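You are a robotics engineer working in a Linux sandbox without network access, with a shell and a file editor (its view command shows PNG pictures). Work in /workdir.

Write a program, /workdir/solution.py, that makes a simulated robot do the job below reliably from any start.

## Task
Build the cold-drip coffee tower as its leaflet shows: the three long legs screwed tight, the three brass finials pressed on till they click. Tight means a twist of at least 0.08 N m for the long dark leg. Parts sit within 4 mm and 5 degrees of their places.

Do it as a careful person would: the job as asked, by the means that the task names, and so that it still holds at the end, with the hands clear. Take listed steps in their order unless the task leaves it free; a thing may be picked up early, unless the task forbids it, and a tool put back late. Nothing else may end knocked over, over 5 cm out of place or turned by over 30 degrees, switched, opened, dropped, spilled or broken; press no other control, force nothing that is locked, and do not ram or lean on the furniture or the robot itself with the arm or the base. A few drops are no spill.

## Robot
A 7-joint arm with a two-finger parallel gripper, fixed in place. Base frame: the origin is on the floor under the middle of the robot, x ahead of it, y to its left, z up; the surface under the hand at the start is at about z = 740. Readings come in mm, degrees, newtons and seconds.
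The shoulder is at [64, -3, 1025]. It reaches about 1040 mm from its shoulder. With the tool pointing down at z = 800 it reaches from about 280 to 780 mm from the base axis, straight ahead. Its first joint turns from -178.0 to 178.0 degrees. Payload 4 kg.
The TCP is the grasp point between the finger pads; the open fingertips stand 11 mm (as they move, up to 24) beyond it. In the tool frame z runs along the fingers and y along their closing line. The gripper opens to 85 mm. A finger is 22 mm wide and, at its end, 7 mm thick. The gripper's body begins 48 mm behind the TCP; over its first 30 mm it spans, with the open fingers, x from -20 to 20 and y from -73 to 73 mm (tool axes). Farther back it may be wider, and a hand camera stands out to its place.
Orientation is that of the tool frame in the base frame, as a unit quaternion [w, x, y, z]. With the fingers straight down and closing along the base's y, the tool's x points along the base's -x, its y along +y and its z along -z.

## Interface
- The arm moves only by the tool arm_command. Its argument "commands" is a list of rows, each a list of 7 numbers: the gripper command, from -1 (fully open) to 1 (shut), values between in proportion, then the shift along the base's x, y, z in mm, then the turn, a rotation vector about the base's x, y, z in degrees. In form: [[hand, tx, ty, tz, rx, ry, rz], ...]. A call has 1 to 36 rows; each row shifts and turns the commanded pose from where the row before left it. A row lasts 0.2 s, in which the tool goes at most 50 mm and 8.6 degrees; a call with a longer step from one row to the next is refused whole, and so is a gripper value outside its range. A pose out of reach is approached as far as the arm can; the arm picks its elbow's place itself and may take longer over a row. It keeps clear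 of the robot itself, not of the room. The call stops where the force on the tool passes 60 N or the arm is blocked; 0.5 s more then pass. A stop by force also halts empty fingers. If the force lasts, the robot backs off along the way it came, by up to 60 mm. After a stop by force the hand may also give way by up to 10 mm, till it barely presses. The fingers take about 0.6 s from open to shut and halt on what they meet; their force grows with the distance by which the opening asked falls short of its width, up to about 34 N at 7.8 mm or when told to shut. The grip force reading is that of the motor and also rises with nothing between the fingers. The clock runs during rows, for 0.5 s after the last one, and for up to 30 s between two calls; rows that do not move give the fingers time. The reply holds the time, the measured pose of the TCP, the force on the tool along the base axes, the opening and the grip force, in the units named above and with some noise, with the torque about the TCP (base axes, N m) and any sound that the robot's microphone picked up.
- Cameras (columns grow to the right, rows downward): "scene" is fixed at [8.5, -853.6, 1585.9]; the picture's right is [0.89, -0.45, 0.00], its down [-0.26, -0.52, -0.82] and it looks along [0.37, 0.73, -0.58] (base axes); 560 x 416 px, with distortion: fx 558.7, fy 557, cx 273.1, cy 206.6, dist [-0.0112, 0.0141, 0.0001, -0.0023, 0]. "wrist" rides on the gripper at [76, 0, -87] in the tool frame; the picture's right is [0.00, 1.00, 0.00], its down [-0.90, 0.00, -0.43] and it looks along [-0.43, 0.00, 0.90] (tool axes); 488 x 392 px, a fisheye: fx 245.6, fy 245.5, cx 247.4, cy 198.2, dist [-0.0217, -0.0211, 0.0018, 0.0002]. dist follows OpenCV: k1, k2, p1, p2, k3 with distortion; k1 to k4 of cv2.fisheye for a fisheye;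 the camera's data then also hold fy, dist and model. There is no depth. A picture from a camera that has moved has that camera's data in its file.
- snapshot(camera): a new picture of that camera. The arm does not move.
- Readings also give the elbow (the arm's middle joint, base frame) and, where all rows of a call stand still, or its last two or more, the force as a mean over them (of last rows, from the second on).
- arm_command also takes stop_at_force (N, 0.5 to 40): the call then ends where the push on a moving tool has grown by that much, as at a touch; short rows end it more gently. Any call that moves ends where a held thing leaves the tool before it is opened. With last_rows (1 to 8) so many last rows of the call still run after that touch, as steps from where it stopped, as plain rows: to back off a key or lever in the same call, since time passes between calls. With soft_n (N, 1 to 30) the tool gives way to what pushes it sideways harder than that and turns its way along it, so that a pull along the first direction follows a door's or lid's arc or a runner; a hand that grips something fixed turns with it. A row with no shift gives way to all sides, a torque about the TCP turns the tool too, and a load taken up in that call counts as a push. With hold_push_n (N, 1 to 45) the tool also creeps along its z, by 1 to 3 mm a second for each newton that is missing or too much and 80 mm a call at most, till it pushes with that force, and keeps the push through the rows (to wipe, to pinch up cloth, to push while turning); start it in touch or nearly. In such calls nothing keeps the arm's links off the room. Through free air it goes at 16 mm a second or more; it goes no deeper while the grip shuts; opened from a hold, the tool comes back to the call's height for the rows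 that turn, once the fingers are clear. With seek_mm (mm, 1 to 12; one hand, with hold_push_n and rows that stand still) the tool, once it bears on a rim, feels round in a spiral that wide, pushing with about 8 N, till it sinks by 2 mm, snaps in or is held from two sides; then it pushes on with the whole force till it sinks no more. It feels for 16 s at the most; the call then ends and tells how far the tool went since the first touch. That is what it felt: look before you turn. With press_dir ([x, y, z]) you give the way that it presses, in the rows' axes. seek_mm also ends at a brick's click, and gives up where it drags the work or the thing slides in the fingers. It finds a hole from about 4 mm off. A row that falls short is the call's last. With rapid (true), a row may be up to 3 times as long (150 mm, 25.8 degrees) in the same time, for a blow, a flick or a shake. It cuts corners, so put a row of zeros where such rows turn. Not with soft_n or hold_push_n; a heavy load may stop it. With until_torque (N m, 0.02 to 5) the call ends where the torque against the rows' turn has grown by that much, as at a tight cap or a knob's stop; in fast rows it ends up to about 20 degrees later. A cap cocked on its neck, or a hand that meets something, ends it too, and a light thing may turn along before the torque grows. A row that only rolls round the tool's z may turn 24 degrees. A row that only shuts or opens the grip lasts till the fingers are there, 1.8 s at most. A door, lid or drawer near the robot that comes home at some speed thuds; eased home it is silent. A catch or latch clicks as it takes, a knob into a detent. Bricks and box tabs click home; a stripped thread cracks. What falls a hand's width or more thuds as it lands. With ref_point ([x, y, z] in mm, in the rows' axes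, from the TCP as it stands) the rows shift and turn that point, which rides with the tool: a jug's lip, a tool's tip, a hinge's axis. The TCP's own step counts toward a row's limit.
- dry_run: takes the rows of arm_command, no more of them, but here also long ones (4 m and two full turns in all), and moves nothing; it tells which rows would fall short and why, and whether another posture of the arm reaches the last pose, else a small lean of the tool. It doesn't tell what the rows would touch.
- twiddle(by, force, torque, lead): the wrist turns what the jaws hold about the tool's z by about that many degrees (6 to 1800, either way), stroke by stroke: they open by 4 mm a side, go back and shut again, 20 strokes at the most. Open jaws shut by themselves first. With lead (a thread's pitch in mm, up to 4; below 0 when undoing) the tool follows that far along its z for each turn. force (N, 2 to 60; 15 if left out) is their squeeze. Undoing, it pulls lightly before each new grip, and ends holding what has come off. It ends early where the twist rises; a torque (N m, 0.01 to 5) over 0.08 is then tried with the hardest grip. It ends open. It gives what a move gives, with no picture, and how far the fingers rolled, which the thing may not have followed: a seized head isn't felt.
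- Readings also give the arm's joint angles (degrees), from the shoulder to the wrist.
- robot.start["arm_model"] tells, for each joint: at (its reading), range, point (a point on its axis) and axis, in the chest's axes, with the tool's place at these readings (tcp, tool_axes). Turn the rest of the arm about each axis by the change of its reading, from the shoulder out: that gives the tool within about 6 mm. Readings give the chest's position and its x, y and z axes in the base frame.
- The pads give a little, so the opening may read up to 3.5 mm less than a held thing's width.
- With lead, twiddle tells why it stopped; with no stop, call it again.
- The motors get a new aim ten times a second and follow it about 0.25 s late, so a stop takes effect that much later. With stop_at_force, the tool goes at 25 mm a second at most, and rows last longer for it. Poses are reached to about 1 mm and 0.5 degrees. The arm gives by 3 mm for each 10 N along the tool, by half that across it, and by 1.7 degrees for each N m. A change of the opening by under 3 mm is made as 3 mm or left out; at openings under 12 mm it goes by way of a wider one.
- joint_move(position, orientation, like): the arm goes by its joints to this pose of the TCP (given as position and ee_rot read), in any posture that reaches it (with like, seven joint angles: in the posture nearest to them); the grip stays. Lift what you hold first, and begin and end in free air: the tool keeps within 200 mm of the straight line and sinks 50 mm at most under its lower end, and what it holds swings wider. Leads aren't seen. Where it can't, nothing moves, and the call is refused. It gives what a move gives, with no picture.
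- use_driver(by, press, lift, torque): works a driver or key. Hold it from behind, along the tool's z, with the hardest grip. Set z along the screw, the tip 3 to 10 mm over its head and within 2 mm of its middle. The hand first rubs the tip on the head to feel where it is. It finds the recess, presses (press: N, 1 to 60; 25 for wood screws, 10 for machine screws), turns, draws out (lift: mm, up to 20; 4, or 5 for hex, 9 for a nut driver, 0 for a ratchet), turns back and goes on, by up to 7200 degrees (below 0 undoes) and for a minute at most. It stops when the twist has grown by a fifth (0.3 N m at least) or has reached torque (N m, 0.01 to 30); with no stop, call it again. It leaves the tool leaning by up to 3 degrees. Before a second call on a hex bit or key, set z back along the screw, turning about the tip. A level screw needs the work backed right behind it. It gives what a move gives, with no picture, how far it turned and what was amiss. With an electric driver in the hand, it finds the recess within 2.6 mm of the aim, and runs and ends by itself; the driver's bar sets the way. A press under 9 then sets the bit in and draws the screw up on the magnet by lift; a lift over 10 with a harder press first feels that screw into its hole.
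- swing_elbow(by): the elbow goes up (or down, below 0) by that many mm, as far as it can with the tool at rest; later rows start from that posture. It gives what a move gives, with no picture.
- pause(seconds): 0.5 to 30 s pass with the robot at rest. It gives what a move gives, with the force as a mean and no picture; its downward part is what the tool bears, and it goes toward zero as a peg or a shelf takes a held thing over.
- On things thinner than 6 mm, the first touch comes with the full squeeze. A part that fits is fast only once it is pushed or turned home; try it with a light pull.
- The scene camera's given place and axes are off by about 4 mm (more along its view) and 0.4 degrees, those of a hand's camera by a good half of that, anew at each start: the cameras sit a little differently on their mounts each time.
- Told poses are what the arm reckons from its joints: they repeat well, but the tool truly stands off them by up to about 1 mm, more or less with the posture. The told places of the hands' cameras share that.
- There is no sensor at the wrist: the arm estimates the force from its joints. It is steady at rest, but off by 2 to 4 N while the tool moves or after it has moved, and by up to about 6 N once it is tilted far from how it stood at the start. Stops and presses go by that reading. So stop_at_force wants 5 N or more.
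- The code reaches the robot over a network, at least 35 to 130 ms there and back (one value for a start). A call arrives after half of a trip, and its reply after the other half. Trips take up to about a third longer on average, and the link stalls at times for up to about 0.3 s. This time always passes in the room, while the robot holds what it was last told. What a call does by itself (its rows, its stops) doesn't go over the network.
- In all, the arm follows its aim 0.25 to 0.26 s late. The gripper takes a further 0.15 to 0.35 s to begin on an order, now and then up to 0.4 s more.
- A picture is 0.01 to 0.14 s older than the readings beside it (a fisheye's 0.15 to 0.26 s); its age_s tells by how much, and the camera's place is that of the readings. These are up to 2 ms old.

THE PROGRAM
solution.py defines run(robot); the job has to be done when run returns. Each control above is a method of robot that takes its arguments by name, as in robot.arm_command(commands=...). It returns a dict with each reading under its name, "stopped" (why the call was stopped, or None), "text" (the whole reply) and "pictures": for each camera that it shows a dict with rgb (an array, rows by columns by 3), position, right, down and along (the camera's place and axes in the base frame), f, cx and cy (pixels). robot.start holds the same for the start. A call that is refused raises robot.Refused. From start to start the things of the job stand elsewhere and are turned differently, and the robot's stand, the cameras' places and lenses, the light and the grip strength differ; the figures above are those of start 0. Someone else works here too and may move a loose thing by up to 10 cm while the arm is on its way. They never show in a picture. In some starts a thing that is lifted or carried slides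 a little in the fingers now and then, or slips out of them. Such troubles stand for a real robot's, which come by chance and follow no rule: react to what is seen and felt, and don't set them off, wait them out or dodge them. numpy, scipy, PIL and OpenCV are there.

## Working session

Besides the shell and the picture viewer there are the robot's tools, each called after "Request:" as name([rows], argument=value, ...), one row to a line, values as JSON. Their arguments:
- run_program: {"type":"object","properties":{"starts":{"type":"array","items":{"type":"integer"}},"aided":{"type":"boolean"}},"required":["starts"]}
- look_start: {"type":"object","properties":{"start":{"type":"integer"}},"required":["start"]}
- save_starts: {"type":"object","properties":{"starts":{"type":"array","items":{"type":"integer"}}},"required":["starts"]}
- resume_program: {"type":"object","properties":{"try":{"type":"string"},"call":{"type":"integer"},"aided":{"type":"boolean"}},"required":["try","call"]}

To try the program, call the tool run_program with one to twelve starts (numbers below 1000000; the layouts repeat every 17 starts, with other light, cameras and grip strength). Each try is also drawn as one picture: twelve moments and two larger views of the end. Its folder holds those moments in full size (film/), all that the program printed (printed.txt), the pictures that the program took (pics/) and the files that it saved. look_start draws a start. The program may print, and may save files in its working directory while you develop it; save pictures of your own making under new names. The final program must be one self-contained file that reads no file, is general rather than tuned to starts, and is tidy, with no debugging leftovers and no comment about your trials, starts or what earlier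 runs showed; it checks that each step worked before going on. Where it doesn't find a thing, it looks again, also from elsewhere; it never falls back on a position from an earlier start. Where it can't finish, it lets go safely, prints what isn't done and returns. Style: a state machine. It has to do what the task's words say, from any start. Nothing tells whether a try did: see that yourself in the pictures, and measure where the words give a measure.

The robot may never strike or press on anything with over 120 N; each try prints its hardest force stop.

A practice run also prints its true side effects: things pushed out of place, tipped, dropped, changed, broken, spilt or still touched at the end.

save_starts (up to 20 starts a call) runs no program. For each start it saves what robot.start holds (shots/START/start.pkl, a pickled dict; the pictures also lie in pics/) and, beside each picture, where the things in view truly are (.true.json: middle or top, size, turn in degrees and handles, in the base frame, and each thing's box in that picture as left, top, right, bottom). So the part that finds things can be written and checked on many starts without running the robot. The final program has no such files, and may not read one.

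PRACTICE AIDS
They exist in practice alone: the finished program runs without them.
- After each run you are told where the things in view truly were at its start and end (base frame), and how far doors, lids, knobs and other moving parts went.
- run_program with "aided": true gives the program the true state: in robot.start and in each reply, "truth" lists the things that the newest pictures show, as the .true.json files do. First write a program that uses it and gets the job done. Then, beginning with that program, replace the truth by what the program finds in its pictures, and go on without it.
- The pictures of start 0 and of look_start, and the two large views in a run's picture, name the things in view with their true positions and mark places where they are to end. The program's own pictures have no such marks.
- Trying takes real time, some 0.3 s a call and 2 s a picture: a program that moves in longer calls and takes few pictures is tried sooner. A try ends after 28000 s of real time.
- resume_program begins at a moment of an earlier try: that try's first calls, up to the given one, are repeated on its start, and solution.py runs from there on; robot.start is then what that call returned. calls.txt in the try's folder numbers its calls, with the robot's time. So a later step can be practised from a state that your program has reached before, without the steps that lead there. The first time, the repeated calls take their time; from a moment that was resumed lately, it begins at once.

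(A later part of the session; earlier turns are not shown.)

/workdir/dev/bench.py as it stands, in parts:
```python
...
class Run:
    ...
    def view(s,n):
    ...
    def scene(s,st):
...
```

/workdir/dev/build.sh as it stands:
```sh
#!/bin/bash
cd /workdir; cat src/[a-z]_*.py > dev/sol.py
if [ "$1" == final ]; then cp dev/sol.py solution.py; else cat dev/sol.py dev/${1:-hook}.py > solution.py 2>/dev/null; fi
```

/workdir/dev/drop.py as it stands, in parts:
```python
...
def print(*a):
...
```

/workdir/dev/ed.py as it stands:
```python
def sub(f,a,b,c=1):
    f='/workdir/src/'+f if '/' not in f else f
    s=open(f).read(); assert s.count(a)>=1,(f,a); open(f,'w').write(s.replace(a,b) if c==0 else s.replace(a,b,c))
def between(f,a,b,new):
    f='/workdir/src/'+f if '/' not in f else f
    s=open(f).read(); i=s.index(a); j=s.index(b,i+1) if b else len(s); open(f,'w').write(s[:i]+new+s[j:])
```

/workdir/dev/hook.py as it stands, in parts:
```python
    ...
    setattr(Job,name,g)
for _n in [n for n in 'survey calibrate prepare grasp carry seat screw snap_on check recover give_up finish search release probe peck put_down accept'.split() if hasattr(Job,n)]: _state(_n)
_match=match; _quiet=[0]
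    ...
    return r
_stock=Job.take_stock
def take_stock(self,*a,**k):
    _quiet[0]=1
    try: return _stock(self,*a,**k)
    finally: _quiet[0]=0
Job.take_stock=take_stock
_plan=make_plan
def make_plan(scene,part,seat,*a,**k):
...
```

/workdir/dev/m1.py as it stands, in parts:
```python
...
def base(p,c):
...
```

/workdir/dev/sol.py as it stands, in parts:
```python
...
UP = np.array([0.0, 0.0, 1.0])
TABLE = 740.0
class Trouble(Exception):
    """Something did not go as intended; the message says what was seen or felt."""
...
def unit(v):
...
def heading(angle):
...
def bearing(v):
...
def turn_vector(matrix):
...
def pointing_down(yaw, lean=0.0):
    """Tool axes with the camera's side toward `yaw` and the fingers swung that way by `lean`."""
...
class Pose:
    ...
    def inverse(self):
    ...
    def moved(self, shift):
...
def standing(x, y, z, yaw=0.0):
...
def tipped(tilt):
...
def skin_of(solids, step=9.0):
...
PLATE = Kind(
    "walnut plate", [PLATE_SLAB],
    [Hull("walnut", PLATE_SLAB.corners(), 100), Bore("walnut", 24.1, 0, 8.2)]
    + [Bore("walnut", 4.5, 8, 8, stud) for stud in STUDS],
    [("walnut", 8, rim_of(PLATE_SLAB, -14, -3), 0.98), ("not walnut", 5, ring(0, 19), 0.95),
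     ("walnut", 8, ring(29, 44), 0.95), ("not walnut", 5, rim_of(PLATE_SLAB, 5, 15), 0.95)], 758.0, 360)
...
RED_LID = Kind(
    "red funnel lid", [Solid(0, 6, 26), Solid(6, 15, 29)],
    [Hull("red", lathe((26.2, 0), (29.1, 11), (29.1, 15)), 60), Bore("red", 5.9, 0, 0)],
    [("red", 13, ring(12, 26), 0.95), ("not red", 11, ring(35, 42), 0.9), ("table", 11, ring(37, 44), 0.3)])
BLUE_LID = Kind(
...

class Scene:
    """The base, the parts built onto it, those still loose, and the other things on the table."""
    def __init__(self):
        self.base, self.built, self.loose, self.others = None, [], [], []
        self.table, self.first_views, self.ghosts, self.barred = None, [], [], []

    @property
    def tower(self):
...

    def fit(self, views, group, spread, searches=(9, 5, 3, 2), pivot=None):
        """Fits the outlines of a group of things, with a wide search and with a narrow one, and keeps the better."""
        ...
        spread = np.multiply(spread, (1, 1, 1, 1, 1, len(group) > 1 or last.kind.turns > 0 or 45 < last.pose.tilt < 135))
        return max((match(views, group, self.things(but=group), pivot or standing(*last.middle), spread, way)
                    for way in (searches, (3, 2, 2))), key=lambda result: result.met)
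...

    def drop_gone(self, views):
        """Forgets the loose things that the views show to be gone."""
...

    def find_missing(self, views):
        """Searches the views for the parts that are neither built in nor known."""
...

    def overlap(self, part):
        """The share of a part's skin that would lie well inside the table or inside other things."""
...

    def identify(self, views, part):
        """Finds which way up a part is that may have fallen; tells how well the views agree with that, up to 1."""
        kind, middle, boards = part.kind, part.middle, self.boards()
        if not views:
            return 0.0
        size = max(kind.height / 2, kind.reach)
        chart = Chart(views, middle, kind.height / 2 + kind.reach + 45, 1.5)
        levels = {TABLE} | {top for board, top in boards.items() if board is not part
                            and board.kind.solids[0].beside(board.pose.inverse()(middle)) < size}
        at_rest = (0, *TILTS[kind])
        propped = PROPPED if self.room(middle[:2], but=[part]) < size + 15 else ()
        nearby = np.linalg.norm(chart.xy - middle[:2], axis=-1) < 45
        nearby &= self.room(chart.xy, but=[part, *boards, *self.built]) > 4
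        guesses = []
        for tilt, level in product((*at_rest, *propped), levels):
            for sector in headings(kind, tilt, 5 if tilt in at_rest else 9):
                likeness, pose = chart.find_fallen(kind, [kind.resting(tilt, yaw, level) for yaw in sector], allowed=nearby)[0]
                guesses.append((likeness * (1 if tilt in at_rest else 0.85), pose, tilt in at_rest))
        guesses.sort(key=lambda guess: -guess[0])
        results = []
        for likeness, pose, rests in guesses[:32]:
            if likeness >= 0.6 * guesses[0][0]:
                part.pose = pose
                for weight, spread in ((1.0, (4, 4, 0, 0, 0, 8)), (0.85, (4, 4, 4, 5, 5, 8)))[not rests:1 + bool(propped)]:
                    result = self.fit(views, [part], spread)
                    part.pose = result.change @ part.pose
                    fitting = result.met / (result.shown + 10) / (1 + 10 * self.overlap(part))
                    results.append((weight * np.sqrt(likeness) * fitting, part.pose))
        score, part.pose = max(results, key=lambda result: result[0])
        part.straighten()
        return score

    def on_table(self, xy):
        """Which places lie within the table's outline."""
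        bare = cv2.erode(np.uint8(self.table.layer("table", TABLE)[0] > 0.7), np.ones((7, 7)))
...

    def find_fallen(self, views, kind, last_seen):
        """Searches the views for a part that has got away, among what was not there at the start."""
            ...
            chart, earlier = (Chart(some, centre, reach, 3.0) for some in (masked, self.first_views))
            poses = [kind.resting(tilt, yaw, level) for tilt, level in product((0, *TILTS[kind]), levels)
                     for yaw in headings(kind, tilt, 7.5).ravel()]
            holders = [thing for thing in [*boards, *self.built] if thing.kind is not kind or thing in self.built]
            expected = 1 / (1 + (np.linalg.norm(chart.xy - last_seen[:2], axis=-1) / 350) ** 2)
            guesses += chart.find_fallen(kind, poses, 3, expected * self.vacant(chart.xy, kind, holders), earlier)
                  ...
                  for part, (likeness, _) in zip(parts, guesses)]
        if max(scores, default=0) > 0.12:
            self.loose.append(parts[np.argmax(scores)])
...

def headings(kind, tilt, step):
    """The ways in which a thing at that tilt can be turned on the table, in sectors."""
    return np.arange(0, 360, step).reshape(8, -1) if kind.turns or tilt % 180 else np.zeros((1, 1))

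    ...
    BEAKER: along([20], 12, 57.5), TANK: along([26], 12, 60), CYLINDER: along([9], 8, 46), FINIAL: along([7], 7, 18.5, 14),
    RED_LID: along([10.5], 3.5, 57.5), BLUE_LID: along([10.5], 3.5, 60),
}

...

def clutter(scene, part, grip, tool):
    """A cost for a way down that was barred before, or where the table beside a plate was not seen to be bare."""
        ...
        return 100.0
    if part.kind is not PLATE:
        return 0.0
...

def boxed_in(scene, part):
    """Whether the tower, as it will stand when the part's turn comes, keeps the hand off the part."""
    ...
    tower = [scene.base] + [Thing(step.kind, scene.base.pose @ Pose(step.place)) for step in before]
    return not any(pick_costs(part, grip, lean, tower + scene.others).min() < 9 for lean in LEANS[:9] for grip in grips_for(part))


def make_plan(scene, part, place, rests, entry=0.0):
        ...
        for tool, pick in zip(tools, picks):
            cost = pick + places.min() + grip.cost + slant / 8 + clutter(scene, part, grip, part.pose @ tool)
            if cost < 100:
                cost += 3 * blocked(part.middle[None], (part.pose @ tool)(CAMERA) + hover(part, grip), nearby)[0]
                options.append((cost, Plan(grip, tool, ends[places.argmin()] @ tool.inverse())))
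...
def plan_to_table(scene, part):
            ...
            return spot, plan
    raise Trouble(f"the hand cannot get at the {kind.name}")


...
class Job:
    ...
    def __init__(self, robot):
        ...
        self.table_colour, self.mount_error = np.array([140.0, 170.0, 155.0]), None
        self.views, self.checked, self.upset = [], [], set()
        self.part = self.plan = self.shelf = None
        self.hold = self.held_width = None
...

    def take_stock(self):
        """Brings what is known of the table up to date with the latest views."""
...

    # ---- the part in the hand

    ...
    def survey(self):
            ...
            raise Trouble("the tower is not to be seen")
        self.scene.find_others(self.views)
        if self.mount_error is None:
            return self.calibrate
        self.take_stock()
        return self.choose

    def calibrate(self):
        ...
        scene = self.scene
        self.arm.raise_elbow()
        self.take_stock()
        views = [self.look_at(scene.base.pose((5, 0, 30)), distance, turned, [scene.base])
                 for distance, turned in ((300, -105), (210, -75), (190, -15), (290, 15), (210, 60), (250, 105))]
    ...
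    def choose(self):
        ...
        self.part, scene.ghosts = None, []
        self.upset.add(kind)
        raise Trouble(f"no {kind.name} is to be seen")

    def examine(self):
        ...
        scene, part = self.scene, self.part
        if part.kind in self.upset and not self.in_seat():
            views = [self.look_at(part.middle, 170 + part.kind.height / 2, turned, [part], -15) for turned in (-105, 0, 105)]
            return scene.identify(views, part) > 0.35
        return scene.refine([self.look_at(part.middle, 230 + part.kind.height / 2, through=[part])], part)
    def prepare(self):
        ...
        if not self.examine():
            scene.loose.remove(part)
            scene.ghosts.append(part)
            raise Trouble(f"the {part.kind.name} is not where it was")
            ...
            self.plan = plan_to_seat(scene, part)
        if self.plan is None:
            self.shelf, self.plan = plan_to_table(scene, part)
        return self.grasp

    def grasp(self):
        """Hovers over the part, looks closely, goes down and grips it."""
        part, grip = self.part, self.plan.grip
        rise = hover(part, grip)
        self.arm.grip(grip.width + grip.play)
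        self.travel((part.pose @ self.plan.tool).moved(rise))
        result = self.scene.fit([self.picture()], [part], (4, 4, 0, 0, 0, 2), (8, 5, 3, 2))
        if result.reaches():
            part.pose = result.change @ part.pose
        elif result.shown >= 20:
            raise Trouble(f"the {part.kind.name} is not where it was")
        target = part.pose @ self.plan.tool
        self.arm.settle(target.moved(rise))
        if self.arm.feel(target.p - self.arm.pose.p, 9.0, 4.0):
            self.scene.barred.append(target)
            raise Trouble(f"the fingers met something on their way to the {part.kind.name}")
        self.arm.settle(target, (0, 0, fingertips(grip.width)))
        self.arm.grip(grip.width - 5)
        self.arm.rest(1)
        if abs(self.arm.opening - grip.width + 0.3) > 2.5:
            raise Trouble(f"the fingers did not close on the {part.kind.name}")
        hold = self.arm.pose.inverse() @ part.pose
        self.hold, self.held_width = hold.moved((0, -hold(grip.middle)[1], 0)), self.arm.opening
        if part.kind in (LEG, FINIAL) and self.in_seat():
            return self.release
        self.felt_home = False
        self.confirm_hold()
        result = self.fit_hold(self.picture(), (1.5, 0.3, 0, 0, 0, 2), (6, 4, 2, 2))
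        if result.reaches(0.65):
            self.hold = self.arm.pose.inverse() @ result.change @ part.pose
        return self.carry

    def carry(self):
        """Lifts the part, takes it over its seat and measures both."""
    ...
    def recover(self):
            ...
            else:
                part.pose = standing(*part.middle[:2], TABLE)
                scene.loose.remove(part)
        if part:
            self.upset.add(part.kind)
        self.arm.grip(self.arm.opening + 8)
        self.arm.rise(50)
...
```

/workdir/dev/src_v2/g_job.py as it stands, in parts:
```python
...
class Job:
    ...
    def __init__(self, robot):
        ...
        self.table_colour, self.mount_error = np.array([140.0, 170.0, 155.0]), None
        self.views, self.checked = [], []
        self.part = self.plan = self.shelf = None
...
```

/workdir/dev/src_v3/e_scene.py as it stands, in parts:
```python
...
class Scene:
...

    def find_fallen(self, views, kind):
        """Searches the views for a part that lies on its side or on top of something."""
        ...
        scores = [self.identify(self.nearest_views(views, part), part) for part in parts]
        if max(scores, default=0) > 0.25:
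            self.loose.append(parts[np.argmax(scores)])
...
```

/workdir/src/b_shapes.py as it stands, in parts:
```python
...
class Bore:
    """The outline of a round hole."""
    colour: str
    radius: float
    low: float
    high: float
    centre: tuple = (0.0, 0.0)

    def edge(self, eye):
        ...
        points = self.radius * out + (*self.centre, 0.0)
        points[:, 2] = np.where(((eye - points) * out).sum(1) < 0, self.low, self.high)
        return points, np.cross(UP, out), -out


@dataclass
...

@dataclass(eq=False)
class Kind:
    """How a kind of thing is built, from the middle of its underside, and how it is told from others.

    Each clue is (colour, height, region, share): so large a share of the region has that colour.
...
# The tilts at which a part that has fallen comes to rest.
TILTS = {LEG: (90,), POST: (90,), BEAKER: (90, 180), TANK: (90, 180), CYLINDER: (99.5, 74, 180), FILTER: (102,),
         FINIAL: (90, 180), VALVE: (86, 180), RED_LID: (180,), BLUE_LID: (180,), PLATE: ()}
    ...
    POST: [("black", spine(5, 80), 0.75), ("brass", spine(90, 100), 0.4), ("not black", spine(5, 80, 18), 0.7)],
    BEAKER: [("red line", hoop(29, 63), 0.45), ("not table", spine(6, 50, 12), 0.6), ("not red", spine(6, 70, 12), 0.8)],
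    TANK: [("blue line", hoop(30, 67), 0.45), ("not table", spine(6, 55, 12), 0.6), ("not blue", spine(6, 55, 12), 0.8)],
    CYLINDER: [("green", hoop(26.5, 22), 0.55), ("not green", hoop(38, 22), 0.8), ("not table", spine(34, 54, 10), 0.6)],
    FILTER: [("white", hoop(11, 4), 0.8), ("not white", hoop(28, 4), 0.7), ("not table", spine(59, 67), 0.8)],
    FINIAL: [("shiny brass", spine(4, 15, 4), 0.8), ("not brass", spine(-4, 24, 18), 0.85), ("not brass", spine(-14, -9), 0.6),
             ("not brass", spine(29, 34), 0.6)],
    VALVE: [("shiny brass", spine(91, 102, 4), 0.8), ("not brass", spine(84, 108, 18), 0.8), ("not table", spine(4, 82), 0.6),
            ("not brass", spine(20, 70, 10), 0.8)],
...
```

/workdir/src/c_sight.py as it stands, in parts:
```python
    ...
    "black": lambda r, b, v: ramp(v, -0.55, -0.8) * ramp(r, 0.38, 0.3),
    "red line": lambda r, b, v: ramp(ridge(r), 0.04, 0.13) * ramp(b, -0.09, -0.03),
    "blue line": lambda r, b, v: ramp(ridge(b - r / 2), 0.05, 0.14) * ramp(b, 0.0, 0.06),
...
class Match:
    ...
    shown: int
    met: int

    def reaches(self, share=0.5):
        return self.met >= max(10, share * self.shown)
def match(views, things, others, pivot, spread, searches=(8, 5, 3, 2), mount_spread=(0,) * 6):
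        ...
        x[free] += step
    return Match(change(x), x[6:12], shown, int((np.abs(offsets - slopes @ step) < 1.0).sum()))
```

```bash
cd /workdir/dev; cat > /tmp/e.py <<'E'
from ed import *
sub('c_sight.py','''    "red line": lambda''','''    "glass": lambda r, b, v: ramp(b, 0.04, 0.065) * ramp(r, 0.135, 0.09),
    "wire": lambda r, b, v: ramp(np.maximum(ridge(v), ridge(-v)), 0.08, 0.2),
    "red line": lambda''')
sub('b_shapes.py','("not table", spine(6, 50, 12), 0.6), ("not red"','("glass", spine(6, 50, 12), 0.7), ("not red"')
sub('b_shapes.py','("not table", spine(6, 55, 12), 0.6), ("not blue"','("glass", spine(16, 55, 12), 0.7), ("not blue"')
sub('b_shapes.py','("not table", spine(34, 54, 10), 0.6)]','("glass", spine(34, 54, 10), 0.6)]')
sub('b_shapes.py','("not table", spine(59, 67), 0.8)],','("not table", spine(59, 67), 0.8),\n             ("wire", spine(14, 52), 0.5)],')
sub('b_shapes.py','("not table", spine(4, 82), 0.6),','("wire", spine(4, 78), 0.5),')
sub('b_shapes.py','''

@dataclass(eq=False)
class Thing:''','''
# Outlines that help to tell one end of a fallen part from the other.
ENDS = {
    BEAKER: [Hull("glass", lathe((28.7, 0), (28.7, 75)), 60)], TANK: [Hull("glass", lathe((23, 0), (30, 12), (30, 80)), 60)],
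    CYLINDER: [Hull("glass", lathe((23, 0), (23, 58)), 50)],
    FILTER: [Hull("wire", lathe((1.5, 10), (1.5, 54)), 24)], FINIAL: [Bore("shiny brass", 4.2, 0, 0)],
}


def attitudes(kind, tilt, level, step):
    """The poses of a part that rests at that tilt, with its most telling colour over the origin."""
    pose = kind.resting(tilt, 0.0, level)
    pose = pose.moved(pose(PAINT[kind][0][1].mean(0)) * (-1, -1, 0))
    return [standing(0, 0, 0, yaw) @ pose for yaw in (np.arange(0, 360, step) if kind.turns or tilt % 180 else (0,))]


@dataclass(eq=False)
class Thing:''')
between('e_scene.py','\n\ndef headings(',None,'')
between('e_scene.py','    def identify(self','    def on_table','''    def identify(self, views, part):
        """Finds which way up a part is that may have fallen; tells how well the views agree with that, up to 1."""
        kind, boards = part.kind, self.boards()
        if not views:
            return 0.0
        mark, size = part.pose(PAINT[kind][0][1].mean(0)), max(kind.height, kind.reach)
        chart = Chart(views, mark, size + 40, 1.5)
        levels = {TABLE} | {top for board, top in boards.items() if board is not part
                            and board.kind.solids[0].beside(board.pose.inverse()(mark)) < 0.7 * size}
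        at_rest = (0, *TILTS[kind])
        propped = PROPPED if self.room(mark[:2], but=[part]) < size + 5 else ()
        nearby = np.linalg.norm(chart.xy - mark[:2], axis=-1) < 25
        guesses = []
        for tilt, level in product((*at_rest, *propped), levels):
            poses = attitudes(kind, tilt, level, 5 if tilt in at_rest else 9)
            for sector in np.array_split(poses, min(len(poses), 8)):
                likeness, pose = chart.find_fallen(kind, sector, allowed=nearby)[0]
                guesses.append((likeness * (1 if tilt in at_rest else 0.85), pose, tilt in at_rest))
        guesses.sort(key=lambda guess: -guess[0])
        results, others = [], self.things(but=[part])
        for likeness, pose, rests in guesses[:32]:
            trial = Thing(replace(kind, outlines=kind.outlines + ENDS.get(kind, [])), pose)
            if likeness >= 0.6 * guesses[0][0]:
                for weight, spread in ((1.0, (4, 4, 0, 0, 0, 8)), (0.85, (4, 4, 4, 5, 5, 8)))[not rests:1 + bool(propped)]:
                    result = self.fit(views, [trial], spread, others=others)
                    trial.pose = result.change @ trial.pose
                    fitting = result.closeness / (result.shown + 10) / (1 + 10 * overlap(trial, others))
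                    results.append((weight * np.sqrt(likeness) * fitting, trial.pose))
        if DEBUG: DEBUG(results, kind)
        score, part.pose = max(results, key=lambda result: result[0])
        part.straighten()
        return score

''')
between('e_scene.py','    def overlap(self','    def identify','')
sub('e_scene.py','''class Scene:''','''DEBUG = None
def overlap(part, things):
    """The share of a part's skin that would lie well inside the table or inside the things."""
    skin = part.skin
    inside = skin[:, 2] < TABLE - 3
    for thing in things:
        for solid in thing.kind.solids:
            inside |= solid.hides(thing.pose.inverse()(skin), 3)
    return inside.mean()


class Scene:''')
sub('e_scene.py','searches=(9, 5, 3, 2), pivot=None):','searches=(9, 5, 3, 2), pivot=None, others=None):')
sub('e_scene.py','match(views, group, self.things(but=group), pivot','match(views, group, others or self.things(but=group), pivot')
sub('e_scene.py','''            poses = [kind.resting(tilt, yaw, level) for tilt, level in product((0, *TILTS[kind]), levels)
                     for yaw in headings(kind, tilt, 7.5).ravel()]
''','''            poses = [pose for tilt, level in product((0, *TILTS[kind]), levels) for pose in attitudes(kind, tilt, level, 7.5)]
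''')
sub('c_sight.py','''    met: int
''','''    met: int
    closeness: float
''')
sub('c_sight.py','''    return Match(change(x), x[6:12], shown, int((np.abs(offsets - slopes @ step) < 1.0).sum()))''','''    misses = np.abs(offsets - slopes @ step)
    return Match(change(x), x[6:12], shown, int((misses < 1.0).sum()), float(np.exp(-misses ** 2 / 0.8).sum()))''')
sub('b_shapes.py','''        points[:, 2] = np.where(((eye - points) * out).sum(1) < 0, self.low, self.high)
''','''        points[:, 2] = np.where(((eye - points) * out).sum(1) < 0, self.low, self.high)
        if self.blind and unit(eye)[2] > -0.25:
            points = out = np.zeros((0, 3))
''')
sub('b_shapes.py','''    """The outline of a round hole."""
    colour: str
    radius: float
    low: float
    high: float
    centre: tuple = (0.0, 0.0)
''','''    """The outline of a round hole; a blind one shows only from below."""
    colour: str
    radius: float
    low: float
    high: float
    centre: tuple = (0.0, 0.0)
    blind: bool = False
''')
sub('b_shapes.py','Bore("shiny brass", 4.2, 0, 0)','Bore("shiny brass", 4.2, 0, 0, blind=True)')
E
PYTHONPATH=. python /tmp/e.py; ./build.sh; cat > t26.py <<'E'
from bench import *
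import sol
def D(results,kind):
    seen=[]
    for s,p in sorted(results,key=lambda r:-r[0]):
        if not any(p.R[:,2]@q.R[:,2]>0.94 and np.linalg.norm(p.p-q.p)<6 for _,q in seen): seen.append((s,p))
    print('     ',' | '.join(f'{s:.2f} t{p.tilt:.0f} h{bearing(p.R[:,2]):.0f} z{p((0,0,kind.height/2))[2]:.0f}' for s,p in seen[:4]))
sol.DEBUG=D
A=np.array; F=FINIAL
CASES=[('2',56,F,(593,212,750),'up'),('2',54,F,(593,212,750),'up far'),('6',11,F,(318,4,750),'up'),('6',16,F,(610,245,749),'lying -89'),('6',12,F,(610,245,749),'lying -89 far'),('6',21,F,(645,253,750),'up'),('7',24,F,(483,-14,750),'up'),('7',22,F,(483,-14,750),'up far'),('6',4,F,(533,11,772),'? far'),('6',43,F,(499,19,773),'up far'),
('2',59,BEAKER,(283,217,769),'lying 142'),('6',27,BEAKER,(526,280,769),'lying 90'),('7',4,BEAKER,(536,226,830),'18'),('10',12,TANK,(457,14,770),'lying -134'),('10',17,TANK,(431,3,770),'lying -142'),('10',22,TANK,(558,257,770),'lying'),('10',27,TANK,(460,228,780),'up'),
('6',63,CYLINDER,(512,243,768),'98'),('10',30,CYLINDER,(599,98,798),'up'),('10',31,CYLINDER,(554,266,770),'70'),('2',20,FILTER,(500,76,760),'89 -41'),('2',25,FILTER,(500,76,760),'89 -41'),('2',61,VALVE,(368,175,748),'180')]
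RR={}
for run,i,kind,p,note in sorted(CASES[eval(sys.argv[1])],key=lambda c:c[0]):
    if run not in RR: RR={run:Run('018_start'+run)}
    R=RR[run]; st=R.states[i]; sc=R.scene(st); p=A(p,float); sc.loose=[t for t in sc.loose if np.linalg.norm((t.middle-p)[:2])>(30 if t.kind is kind else 0)]
    t=Thing(kind,Pose(p-PAINT[kind][0][1].mean(0))); vs=sc.nearest_views([R.view(n) for n in st['views']],t)
    print(run,i,kind.name,note); t0=time.time(); s=sc.identify(vs,t); print('      ->',np.round(t.middle),f'{time.time()-t0:.0f}s')
E
export OMP_NUM_THREADS=1; python t26.py 'slice(0,11)' > /tmp/d1.txt 2>&1 & python t26.py 'slice(11,99)' > /tmp/d2.txt 2>&1; wait; cat /tmp/d1.txt /tmp/d2.txt
```

```text
2 56 brass finial up
      0.73 t0 h0 z750 | 0.49 t90 h128 z750 | 0.42 t90 h-67 z750 | 0.37 t90 h17 z750
      -> [594. 212. 750.] 1s
2 54 brass finial up far
      0.67 t0 h0 z750 | 0.54 t90 h-172 z750 | 0.52 t90 h-64 z750 | 0.51 t90 h4 z750
      -> [593. 212. 750.] 1s
2 59 red banded beaker lying 142
      0.54 t90 h143 z769 | 0.12 t68 h125 z774 | 0.11 t124 h148 z788
      -> [304. 202. 769.] 4s
6 11 brass finial up
      0.43 t90 h141 z750 | 0.42 t90 h110 z750 | 0.42 t90 h-167 z750 | 0.42 t90 h-131 z750
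      -> [322.   2. 750.] 1s
6 16 brass finial lying -89
      0.83 t90 h-89 z750 | 0.59 t90 h88 z749 | 0.45 t90 h-59 z749 | 0.34 t90 h120 z750
      -> [610. 245. 750.] 1s
6 12 brass finial lying -89 far
      0.91 t90 h-91 z750 | 0.77 t90 h87 z749 | 0.65 t90 h-68 z750 | 0.52 t90 h0 z750
      -> [610. 245. 750.] 1s
6 21 brass finial up
      0.78 t0 h0 z750 | 0.41 t90 h127 z750 | 0.36 t90 h-84 z750 | 0.33 t90 h93 z749
      -> [645. 252. 750.] 1s
6 4 brass finial ? far
      0.54 t90 h179 z772 | 0.52 t90 h4 z772 | 0.51 t90 h78 z772 | 0.48 t90 h-100 z772
      -> [533.  11. 772.] 9s
6 43 brass finial up far
      0.50 t90 h123 z773 | 0.50 t90 h-171 z772 | 0.49 t90 h61 z772 | 0.49 t90 h-56 z772
      -> [497.  18. 773.] 9s
7 24 brass finial up
      0.59 t6 h-61 z751 | 0.43 t19 h75 z752 | 0.37 t94 h78 z749 | 0.36 t90 h-105 z749
      -> [484. -15. 751.] 9s
7 22 brass finial up far
      0.63 t0 h0 z750 | 0.52 t90 h53 z750 | 0.47 t23 h-166 z750 | 0.45 t0 h0 z764
      -> [483. -14. 750.] 7s
10 12 blue banded tank lying -134
      0.42 t90 h-132 z770 | 0.15 t101 h-136 z776 | 0.15 t133 h-150 z785 | 0.11 t119 h-137 z784
      -> [475.  32. 770.] 5s
10 17 blue banded tank lying -142
      0.41 t90 h-143 z770
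      -> [451.  20. 770.] 1s
10 22 blue banded tank lying
      0.07 t20 h167 z784 | 0.06 t29 h-152 z786 | 0.05 t17 h138 z782 | 0.05 t0 h0 z780
      -> [542. 265. 784.] 4s
10 27 blue banded tank up
      0.50 t0 h0 z780
      -> [459. 228. 780.] 0s
10 30 green flanged cylinder up
      0.58 t0 h-59 z799 | 0.27 t14 h124 z797 | 0.22 t17 h-173 z798 | 0.22 t0 h0 z792
      -> [598.  98. 799.] 13s
10 31 green flanged cylinder 70
      0.31 t74 h126 z770 | 0.16 t100 h-53 z768 | 0.11 t100 h126 z768 | 0.08 t180 h0 z769
      -> [554. 265. 770.] 1s
2 20 filter disc 89 -41
      0.53 t93 h-44 z761 | 0.47 t81 h-40 z761 | 0.37 t102 h-43 z768 | 0.36 t102 h-47 z777
      -> [522.  56. 761.] 11s
2 25 filter disc 89 -41
      0.54 t102 h-40 z768 | 0.46 t99 h-42 z762 | 0.39 t102 h-43 z777 | 0.28 t102 h-110 z768
      -> [522.  57. 768.] 13s
2 61 valve pin 180
      0.90 t180 h0 z792 | 0.39 t166 h-130 z792 | 0.32 t165 h-129 z806 | 0.29 t180 h0 z816
      -> [367. 174. 792.] 3s
6 27 red banded beaker lying 90
      0.50 t90 h90 z769 | 0.19 t100 h95 z775 | 0.17 t104 h87 z777 | 0.17 t123 h72 z785
      -> [525. 256. 769.] 3s
6 63 green flanged cylinder 98
      0.40 t97 h-51 z767 | 0.29 t81 h129 z769 | 0.17 t81 h-50 z769 | 0.17 t100 h131 z768
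      -> [516. 236. 767.] 8s
7 4 red banded beaker 18
      0.53 t18 h82 z807 | 0.34 t0 h0 z800 | 0.34 t10 h52 z801 | 0.25 t23 h-18 z805
      -> [536. 220. 807.] 5s
```

```bash
cd /workdir/dev; cat > /tmp/e.py <<'E'
from ed import *
between('b_shapes.py','    FINIAL: [("shiny brass", spine(4, 15, 4)','    VALVE: [("shiny','''    FINIAL: [("shiny brass", spine(4, 15, 4), 0.8), ("not brass", spine(-4, 24, 18), 0.85)],
''')
sub('b_shapes.py','CYLINDER: (99.5, 74, 180)','CYLINDER: (99, 71, 180)')
E
PYTHONPATH=. python /tmp/e.py; ./build.sh; sed -i "s/('10',22,TANK,(558,257,770)/('10',22,TANK,(508,274,770)/" t26.py
python - <<'E'
s=open('/workdir/dev/t26.py').read()
s=s.replace("\nRR={}","""
CASES+=[('2',27,FILTER,(347,665,750),'FALSE'),('2',22,FILTER,(-35,-173,752),'FALSE'),('2',63,VALVE,(338,554,747),'FALSE'),('6',45,F,(673,-293,750),'FALSE'),('6',50,F,(677,368,750),'FALSE'),('6',6,F,(643,-261,750),'FALSE'),('7',11,BEAKER,(795,-357,776),'FALSE'),('7',6,BEAKER,(252,404,803),'FALSE tank'),('2',6,LEG,(583,-67,812),'FALSE'),('10',38,POST,(660,-159,796),'FALSE')]
RR={}""")
open('/workdir/dev/t26.py','w').write(s)
E
export OMP_NUM_THREADS=1; (python t26.py 'slice(0,10)'; python t26.py 'slice(15,16)'; python t26.py 'slice(19,20)') > /tmp/d1.txt 2>&1 & python t26.py 'slice(23,99)' > /tmp/d2.txt 2>&1; wait; cat /tmp/d1.txt /tmp/d2.txt
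```

```text
2 56 brass finial up
      0.72 t0 h0 z750 | 0.43 t90 h128 z750 | 0.37 t90 h-67 z750 | 0.36 t180 h0 z750
      -> [594. 212. 750.] 1s
2 54 brass finial up far
      0.75 t0 h0 z750 | 0.49 t180 h0 z750 | 0.48 t90 h-172 z750 | 0.46 t90 h-64 z750
      -> [593. 212. 750.] 1s
6 11 brass finial up
      0.81 t0 h0 z750 | 0.38 t180 h0 z750 | 0.38 t90 h141 z750 | 0.37 t90 h110 z750
      -> [320.   4. 750.] 1s
6 16 brass finial lying -89
      0.73 t90 h-89 z750 | 0.52 t90 h88 z749 | 0.40 t90 h-59 z749 | 0.35 t180 h0 z750
      -> [610. 245. 750.] 1s
6 12 brass finial lying -89 far
      0.80 t90 h-91 z750 | 0.68 t90 h87 z749 | 0.58 t0 h0 z750 | 0.58 t90 h-68 z750
      -> [610. 245. 750.] 1s
6 21 brass finial up
      0.72 t0 h0 z750 | 0.36 t90 h127 z750 | 0.32 t90 h-84 z750 | 0.29 t90 h93 z749
      -> [645. 252. 750.] 1s
6 4 brass finial ? far
      0.71 t0 h0 z773 | 0.49 t180 h0 z773 | 0.47 t90 h179 z772 | 0.46 t90 h4 z772
      -> [533.  11. 773.] 8s
6 43 brass finial up far
      0.71 t0 h0 z773 | 0.46 t180 h0 z773 | 0.44 t90 h123 z773 | 0.44 t90 h-171 z772
      -> [497.  18. 773.] 8s
7 24 brass finial up
      0.59 t0 h53 z751 | 0.31 t93 h162 z748 | 0.30 t90 h1 z750 | 0.30 t85 h83 z758
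      -> [484. -15. 751.] 9s
7 22 brass finial up far
      0.61 t1 h-138 z751 | 0.50 t90 h180 z750 | 0.47 t90 h50 z750 | 0.47 t90 h1 z750
      -> [483. -14. 751.] 8s
10 22 blue banded tank lying
      0.34 t90 h165 z770
      -> [533. 267. 770.] 0s
10 31 green flanged cylinder 70
      0.43 t71 h126 z771 | 0.16 t99 h-53 z768 | 0.10 t99 h125 z768 | 0.08 t180 h0 z769
      -> [553. 266. 771.] 1s
10 38 short post FALSE
      0.23 t5 h25 z807 | 0.17 t1 h18 z801 | 0.15 t0 h0 z792 | 0.12 t14 h147 z805
      -> [ 663. -157.  807.] 2s
2 27 filter disc FALSE
      0.23 t102 h91 z754 | 0.20 t102 h86 z754 | 0.17 t0 h0 z775
      -> [339. 678. 754.] 0s
2 22 filter disc FALSE
      0.00 t0 h0 z775 | 0.00 t102 h0 z754 | 0.00 t102 h46 z754 | 0.00 t102 h90 z754
      -> [-145. -283.  775.] 1s
2 63 valve pin FALSE
      0.08 t53 h143 z797 | 0.06 t53 h131 z796 | 0.05 t62 h67 z800 | 0.05 t71 h-165 z777
      -> [354. 513. 797.] 3s
2 6 long leg FALSE
      0.94 t0 h0 z824 | 0.53 t0 h0 z810 | 0.30 t17 h138 z825 | 0.25 t14 h-168 z824
      -> [582. -67. 824.] 5s
6 45 brass finial FALSE
      0.02 t90 h90 z750 | 0.02 t0 h0 z750 | 0.01 t90 h-2 z750 | 0.01 t90 h-178 z750
      -> [ 675. -313.  750.] 1s
6 50 brass finial FALSE
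      0.25 t90 h-1 z750 | 0.24 t90 h180 z750 | 0.21 t90 h-157 z750 | 0.20 t0 h0 z750
      -> [655. 367. 750.] 1s
6 6 brass finial FALSE
      0.00 t0 h0 z750 | 0.00 t90 h17 z750 | 0.00 t90 h41 z750 | 0.00 t90 h120 z750
      -> [ 579. -329.  750.] 1s
7 11 red banded beaker FALSE
      0.16 t90 h-98 z769 | 0.14 t90 h77 z769 | 0.13 t90 h137 z769 | 0.11 t90 h-41 z769
      -> [ 811. -331.  769.] 1s
7 6 red banded beaker FALSE tank
      0.09 t81 h180 z766 | 0.09 t81 h-180 z766 | 0.05 t90 h120 z769 | 0.05 t154 h-11 z780
      -> [262. 393. 766.] 5s
```

```bash
cd /workdir/dev; cat > /tmp/e.py <<'E'
from ed import *
sub('e_scene.py','DEBUG = None\n','')
sub('e_scene.py','        if DEBUG: DEBUG(results, kind)\n','')
sub('e_scene.py','''        self.table, self.first_views, self.ghosts, self.barred = None, [], [], []
''','''        self.table, self.first_views, self.ghosts, self.barred = None, [], [], []
        self.upset = {}  # the kinds of which a part has got away, each with where it was last known to be
''')
between('e_scene.py','    def drop_gone(self','    def find_missing','''    def lose(self, part):
        self.loose = [thing for thing in self.loose if thing is not part]
        self.upset[part.kind] = part.middle

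    def take_stock(self, views):
        """Forgets the loose things that the views show to be gone, and searches them for those that are lacking."""
        for thing in self.loose:
            result = self.fit(self.nearest_views(views, thing), [thing], (4, 4, 0, 0, 0, 2))
            if result.shown >= 25 and not result.reaches(0.38):
                self.lose(thing)
        for kind in self.upset:
            for _ in range(self.lacks(kind)):
                self.find_fallen(views, kind)
        self.find_missing(views)

''')
sub('e_scene.py','def find_fallen(self, views, kind, last_seen):','def find_fallen(self, views, kind):')
sub('e_scene.py','chart.xy - last_seen[:2]','chart.xy - self.upset[kind][:2]')
sub('e_scene.py','default=0) > 0.12','default=0) > 0.2')
sub('e_scene.py','''            holders = [thing for thing in [*boards, *self.built] if thing.kind is not kind or thing in self.built]
''','''            holders = self.built + [board for board in boards if board.kind is not kind]
''')
between('g_job.py','    def take_stock(self):','    # ---- the part in the hand','')
sub('g_job.py','self.take_stock()','self.scene.take_stock(self.views)',0)
sub('g_job.py','''        self.arm.raise_elbow()
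        self.scene.take_stock(self.views)
''','''        self.arm.raise_elbow()
        scene.find_missing(self.views)
''')
sub('g_job.py','''        scene.find_others(self.views)
        self.scene.take_stock(self.views)
        return self.choose

    def choose''','''        scene.find_others(self.views)
        scene.find_missing(self.views)
        scene.first_views = [view.without(scene.loose) for view in self.views]
        return self.choose

    def choose''')
sub('g_job.py','self.views, self.checked, self.upset = [], [], set()','self.views, self.checked = [], []')
sub('g_job.py','        self.upset.add(kind)\n','        scene.upset.setdefault(kind, scene.seat().p)\n')
sub('g_job.py','if part.kind in self.upset and','if part.kind in scene.upset and')
sub('g_job.py','scene.identify(views, part) > 0.35','scene.identify(views, part) > 0.28')
sub('g_job.py','''            scene.loose.remove(part)
            scene.ghosts''','''            scene.lose(part)
            scene.ghosts''')
sub('g_job.py','''        if self.plan is None:
            self.shelf, self.plan = plan_to_table(scene, part)
        return self.grasp
''','''        if self.plan is None:
            self.shelf, self.plan = plan_to_table(scene, part)
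        return self.grasp if self.plan else self.make_room

    def make_room(self):
        """Moves aside a loose thing that keeps the hand off the part, or else pushes the part into the open."""
        scene, part = self.scene, self.part
        near = [thing for thing in scene.loose if thing is not part and gap_between(thing, part) < 110]
        crowded = can_be_gripped(part, scene.things(but=[part, *near]))
        self.stroke = None if near and crowded else plan_push(scene, part)
        if self.stroke:
            return self.push
        for thing in sorted(near, key=lambda thing: gap_between(thing, part)):
            self.shelf, self.plan = plan_to_table(scene, thing)
            if self.plan:
                self.part = thing
                return self.grasp
        self.stroke = plan_push(scene, part)
        if self.stroke:
            return self.push
        raise Trouble(f"the hand cannot get at the {part.kind.name}")

    def push(self):
        """Pushes the part along with the shut fingers."""
        start, shift = self.stroke
        rise = (self.part.skin[:, 2].max() + 12 - start(skin_of(hand_solids(0)))[:, 2].min()) * UP
        self.arm.grip(0)
        self.travel(start.moved(rise))
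        self.arm.settle(start.moved(rise))
        if self.arm.feel(-rise, 9.0, 4.0) or self.arm.feel(shift, 9.0, 4.0):
            self.scene.barred.append(start)
        self.part.pose = self.part.pose.moved((self.arm.pose.p - start.p) * (1, 1, 0))
        self.scene.lose(self.part)
        self.arm.follow([self.arm.pose.moved(-4 * unit(shift))])
        self.arm.rise(rise[2] + 20)
        return self.search
''')
sub('g_job.py','self.part = self.plan = self.shelf = None','self.part = self.plan = self.shelf = self.stroke = None')
sub('g_job.py','''                part.pose = standing(*part.middle[:2], TABLE)
                scene.loose.remove(part)
        if part:
            self.upset.add(part.kind)
''','''                part.pose = standing(*part.middle[:2], TABLE)
                scene.lose(part)
        if part:
            scene.upset.setdefault(part.kind, part.middle)
''')
sub('f_plan.py','''    raise Trouble(f"the hand cannot get at the {kind.name}")
''','''    return None, None


def gap_between(thing, other):
    skin = other.skin
    return min(solid.beside(frame.inverse()(skin)).min() for frame, solid in thing.obstacles())


def way_out(scene, part, direction):
    """How far the part has to go that way to lie in the open; None if it would run into something."""
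    things, skin = scene.things(but=[part]), part.skin
    limit = overlap(part, things) + 0.01
    for length in range(10, 170, 10):
        if overlap(Thing(part.kind, part.pose.moved(length * direction + UP)), things) > limit:
            break
        places = (skin + length * direction)[:, :2]
        if length >= 40 and scene.room(places, but=[part]).min() > 35:
            reach = np.linalg.norm(places.mean(0) - SHOULDER[:2])
            return length + 2 * abs(reach - np.clip(reach, 350, 640)) if scene.on_table(places + 30 * direction[:2]).all() else None
    return None


def plan_push(scene, part):
    """Where the shut fingers start, and the stroke with which they push the part into the open; None if there is none."""
    things, skin, hand = scene.things(but=[part]), part.skin, skin_of(hand_solids(0))
    options = []
    for way in ALL_ROUND:
        direction = heading(way)
        length = way_out(scene, part, direction)
        in_line = skin[np.abs((skin - part.middle) @ heading(way + 90)) < 11]
        for height in np.arange(in_line[:, 2].min() + 4, in_line[:, 2].max() - 6, 8)[:5] if length else ():
            tip = part.middle + (((in_line - part.middle) @ direction).min() - 17) * direction
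            leans = list(product(range(0, 360, 30), (0, 15, 30, 45, 60)))
            starts = [Pose([*tip[:2], height], pointing_down(*lean)) @ Pose((0, 0, -fingertips(0))) for lean in leans]
            starts = [start.moved((height - start(hand)[:, 2].min()) * UP) for start in starts]
            shift = (length + 8) * direction
            costs = pose_costs(starts, hand, things + [part], 40) + [lean / 10 + clutter(scene, start) for (_, lean), start in zip(leans, starts)]
            for share in (0.33, 0.66, 1.0) if costs.min() < 100 else ():
                costs += pose_costs([start.moved(share * shift) for start in starts], hand, things) / 3 * np.where(costs < 100, 1, 0)
            if costs.min() < 30:
                options.append((costs.min() + length / 15 + (height - skin[:, 2].min()) / 8, starts[costs.argmin()], shift))
    return min(options, key=lambda option: option[0])[1:] if options else None
''')
between('f_plan.py','def clutter(','    if part.kind is not PLATE','''def barred(scene, tool):
    """A cost for a way down on which the fingers have met something before."""
    return 100.0 * any(np.linalg.norm(tool.p - other.p) < 30 and np.linalg.norm(turn_vector(tool.R @ other.R.T)) < 25
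                       for other in scene.barred)


def clutter(scene, part, grip, tool):
    """A cost for a way down where the table beside a plate was not seen to be bare."""
''')
sub('f_plan.py','clutter(scene, start)','barred(scene, start)')
sub('f_plan.py','''            cost = pick + places.min() + grip.cost + slant / 8 + clutter(scene, part, grip, part.pose @ tool)
''','''            cost = pick + places.min() + grip.cost + slant / 8
            cost += clutter(scene, part, grip, part.pose @ tool) + barred(scene, part.pose @ tool)
''')
sub('f_plan.py','''def boxed_in(scene, part):''','''def can_be_gripped(part, things):
    return any(pick_costs(part, grip, lean, things).min() < 9 for lean in LEANS[:9] for grip in grips_for(part))


def boxed_in(scene, part):''')
sub('f_plan.py','''    return not any(pick_costs(part, grip, lean, tower + scene.others).min() < 9 for lean in LEANS[:9] for grip in grips_for(part))
''','''    return not can_be_gripped(part, tower + scene.others)
''')
sub('f_plan.py','''RED_LID: along([10.5], 3.5, 57.5), BLUE_LID: along([10.5], 3.5, 60),
''','''RED_LID: along([10.5], 3.5, 57.5), BLUE_LID: along([10.5], 3.5, 60), VALVE: along([10], 9, 5, 20),
''')
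sub('/workdir/dev/hook.py','''_stock=Job.take_stock
def take_stock(self,*a,**k):
    _quiet[0]=1
    try: return _stock(self,*a,**k)
    finally: _quiet[0]=0
Job.take_stock=take_stock
''','''def _hush(f):
    def g(self,*a,**k):
        q=_quiet[0]; _quiet[0]=1
        try: return f(self,*a,**k)
        finally: _quiet[0]=q
    return g
Scene.take_stock=_hush(Scene.take_stock); Scene.find_missing=_hush(Scene.find_missing); Scene.find_others=_hush(Scene.find_others)
''')
sub('/workdir/dev/hook.py',"put_down accept'","put_down accept make_room push'")
E
PYTHONPATH=. python /tmp/e.py; ./build.sh; cat > t27.py <<'E'
from bench import *
import sol
A=np.array
def at(kind,m,tilt,h):
    R=standing(0,0,0,h)@tipped(tilt); return Thing(kind,R.moved(A(m)-R((0,0,kind.height/2))))
CASES=[('2',16,at(LEG,(712,-6,749),90,-90)),('2',16,at(LEG,(712,-6,749),90,90)),('2',20,at(FILTER,(522,56,761),92,-44)),('2',61,at(VALVE,(367,174,792),180,0)),('6',63,at(CYLINDER,(516,236,767),97,-51)),('6',43,at(FINIAL,(533,11,773),0,0)),('7',4,at(BEAKER,(536,220,807),18,82)),('7',24,at(FINIAL,(484,-15,750),0,0)),('10',48,at(POST,(666,-30,763),90,-150)),('10',35,at(RED_LID,(761,-9,753),21,66))]
RR={}
for run,i,t in CASES[eval(sys.argv[1])]:
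    if run not in RR: RR={run:Run('018_start'+run)}
    R=RR[run]; st=R.states[i]; sc=R.scene(st); sc.loose=[x for j,x in enumerate(sc.loose) if j not in st['part_in'] and np.linalg.norm((x.middle-t.middle)[:2])>20]+[t]
    sc.table=Chart([R.view(n) for n in R.states[3]['views']],sc.base.pose.p,600,4.0)
    t0=time.time(); spot,p=plan_to_table(sc,t); print(run,i,t.kind.name,'table',spot and spot.p,p and (round(p.rest.tilt),p.grip.middle,round(bearing((spot@p.rest).R[:,2]))),f'{time.time()-t0:.0f}s',flush=True)
    if not p:
        near=[x for x in sc.loose if x is not t and gap_between(x,t)<110]; t0=time.time(); r=plan_push(sc,t)
        print('    near',[(x.kind.name,round(gap_between(x,t))) for x in near],'crowded',can_be_gripped(t,sc.things(but=[t,*near])),'push',r and (r[0].p,round(180-r[0].tilt),r[1]),f'{time.time()-t0:.0f}s')
E
export OMP_NUM_THREADS=1; python t27.py 'slice(0,5)' > /tmp/d1.txt 2>&1 & python t27.py 'slice(5,99)' > /tmp/d2.txt 2>&1; wait; cat /tmp/d1.txt /tmp/d2.txt; grep -A14 '^#166 ' ../runs/018_start2/log.txt | grep -E 'plan|identify' | cut -c1-170;  grep -A24 '^#236 ' ../runs/018_start2/log.txt | grep -E 'plan|identify' | cut -c1-170
```

```text
2 16 long leg table [712.  -8. 740.] (0, (0, 0, 80), -83) 3s
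2 16 long leg table [712.  -8. 740.] (0, (0, 0, 55), 38) 1s
2 20 filter disc table None None 5s
    near [('long leg', 44), ('long leg', 93), ('short post', 17), ('short post', 96), ('short post', 48), ('brass finial', 62), ('long leg', 44), ('blue lid', 97)] crowded False push None 1s
2 61 valve pin table None None 6s
    near [('brass finial', 95)] crowded True push (array([382.95, 146.37, 793.52]), 15, array([-24.  ,  41.57,   0.  ])) 85s
6 63 green flanged cylinder table None None 4s
    near [('walnut plate', 63), ('brass finial', 86), ('brass finial', 85), ('red banded beaker', 1), ('walnut plate', 19)] crowded True push None 5s
6 43 brass finial table [ 520. -264.  740.] (0, (0, 0, 9), 0) 3s
7 4 red banded beaker table [648.98 137.19 740.  ] (0, (0, 0, 64), 0) 1s
7 24 brass finial table None None 18s
    near [('long leg', 98), ('long leg', 102), ('long leg', 86), ('short post', 50), ('short post', 17), ('short post', 43), ('valve pin', 107), ('red funnel lid', 44), ('brass finial', 104)] crowded False push None 8s
10 48 short post table None None 12s
    near [('long leg', 78), ('short post', 98), ('valve pin', 98), ('filter disc', 101), ('brass finial', 34), ('long leg', 78), ('red funnel lid', 11), ('short post', 99)] crowded False push None 1s
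10 35 red funnel lid table [ 440. -196.  740.] (0, (0, 0, 12), -95) 2s
    identify long leg from [712.  -4. 749.] score 1.04 middle [711.6  -5.5 749. ] tilt 90 heading -90 1.6s true-est [ 0.4 -0.5  0. ] z [736.0, 761.0] tilt 90
    plan grip (0, 0, 12) yaw -15 lean 0 -> [ 474.  194. 1037.] tilt 0 yaw 30 lean 0 0.6s
    identify blue lid from [668.5 -12.9 747.5] score 0.88 middle [668.7 -12.8 747.5] tilt 0 heading 0 0.6s true-est [ 1.3 -0.2 -0.5] z [740.0, 755.0] tilt 0
    plan grip (0, 0, 63) yaw -30 lean -8 -> [474. 194. 870.] tilt 0 yaw 30 lean -8 1.1s
```

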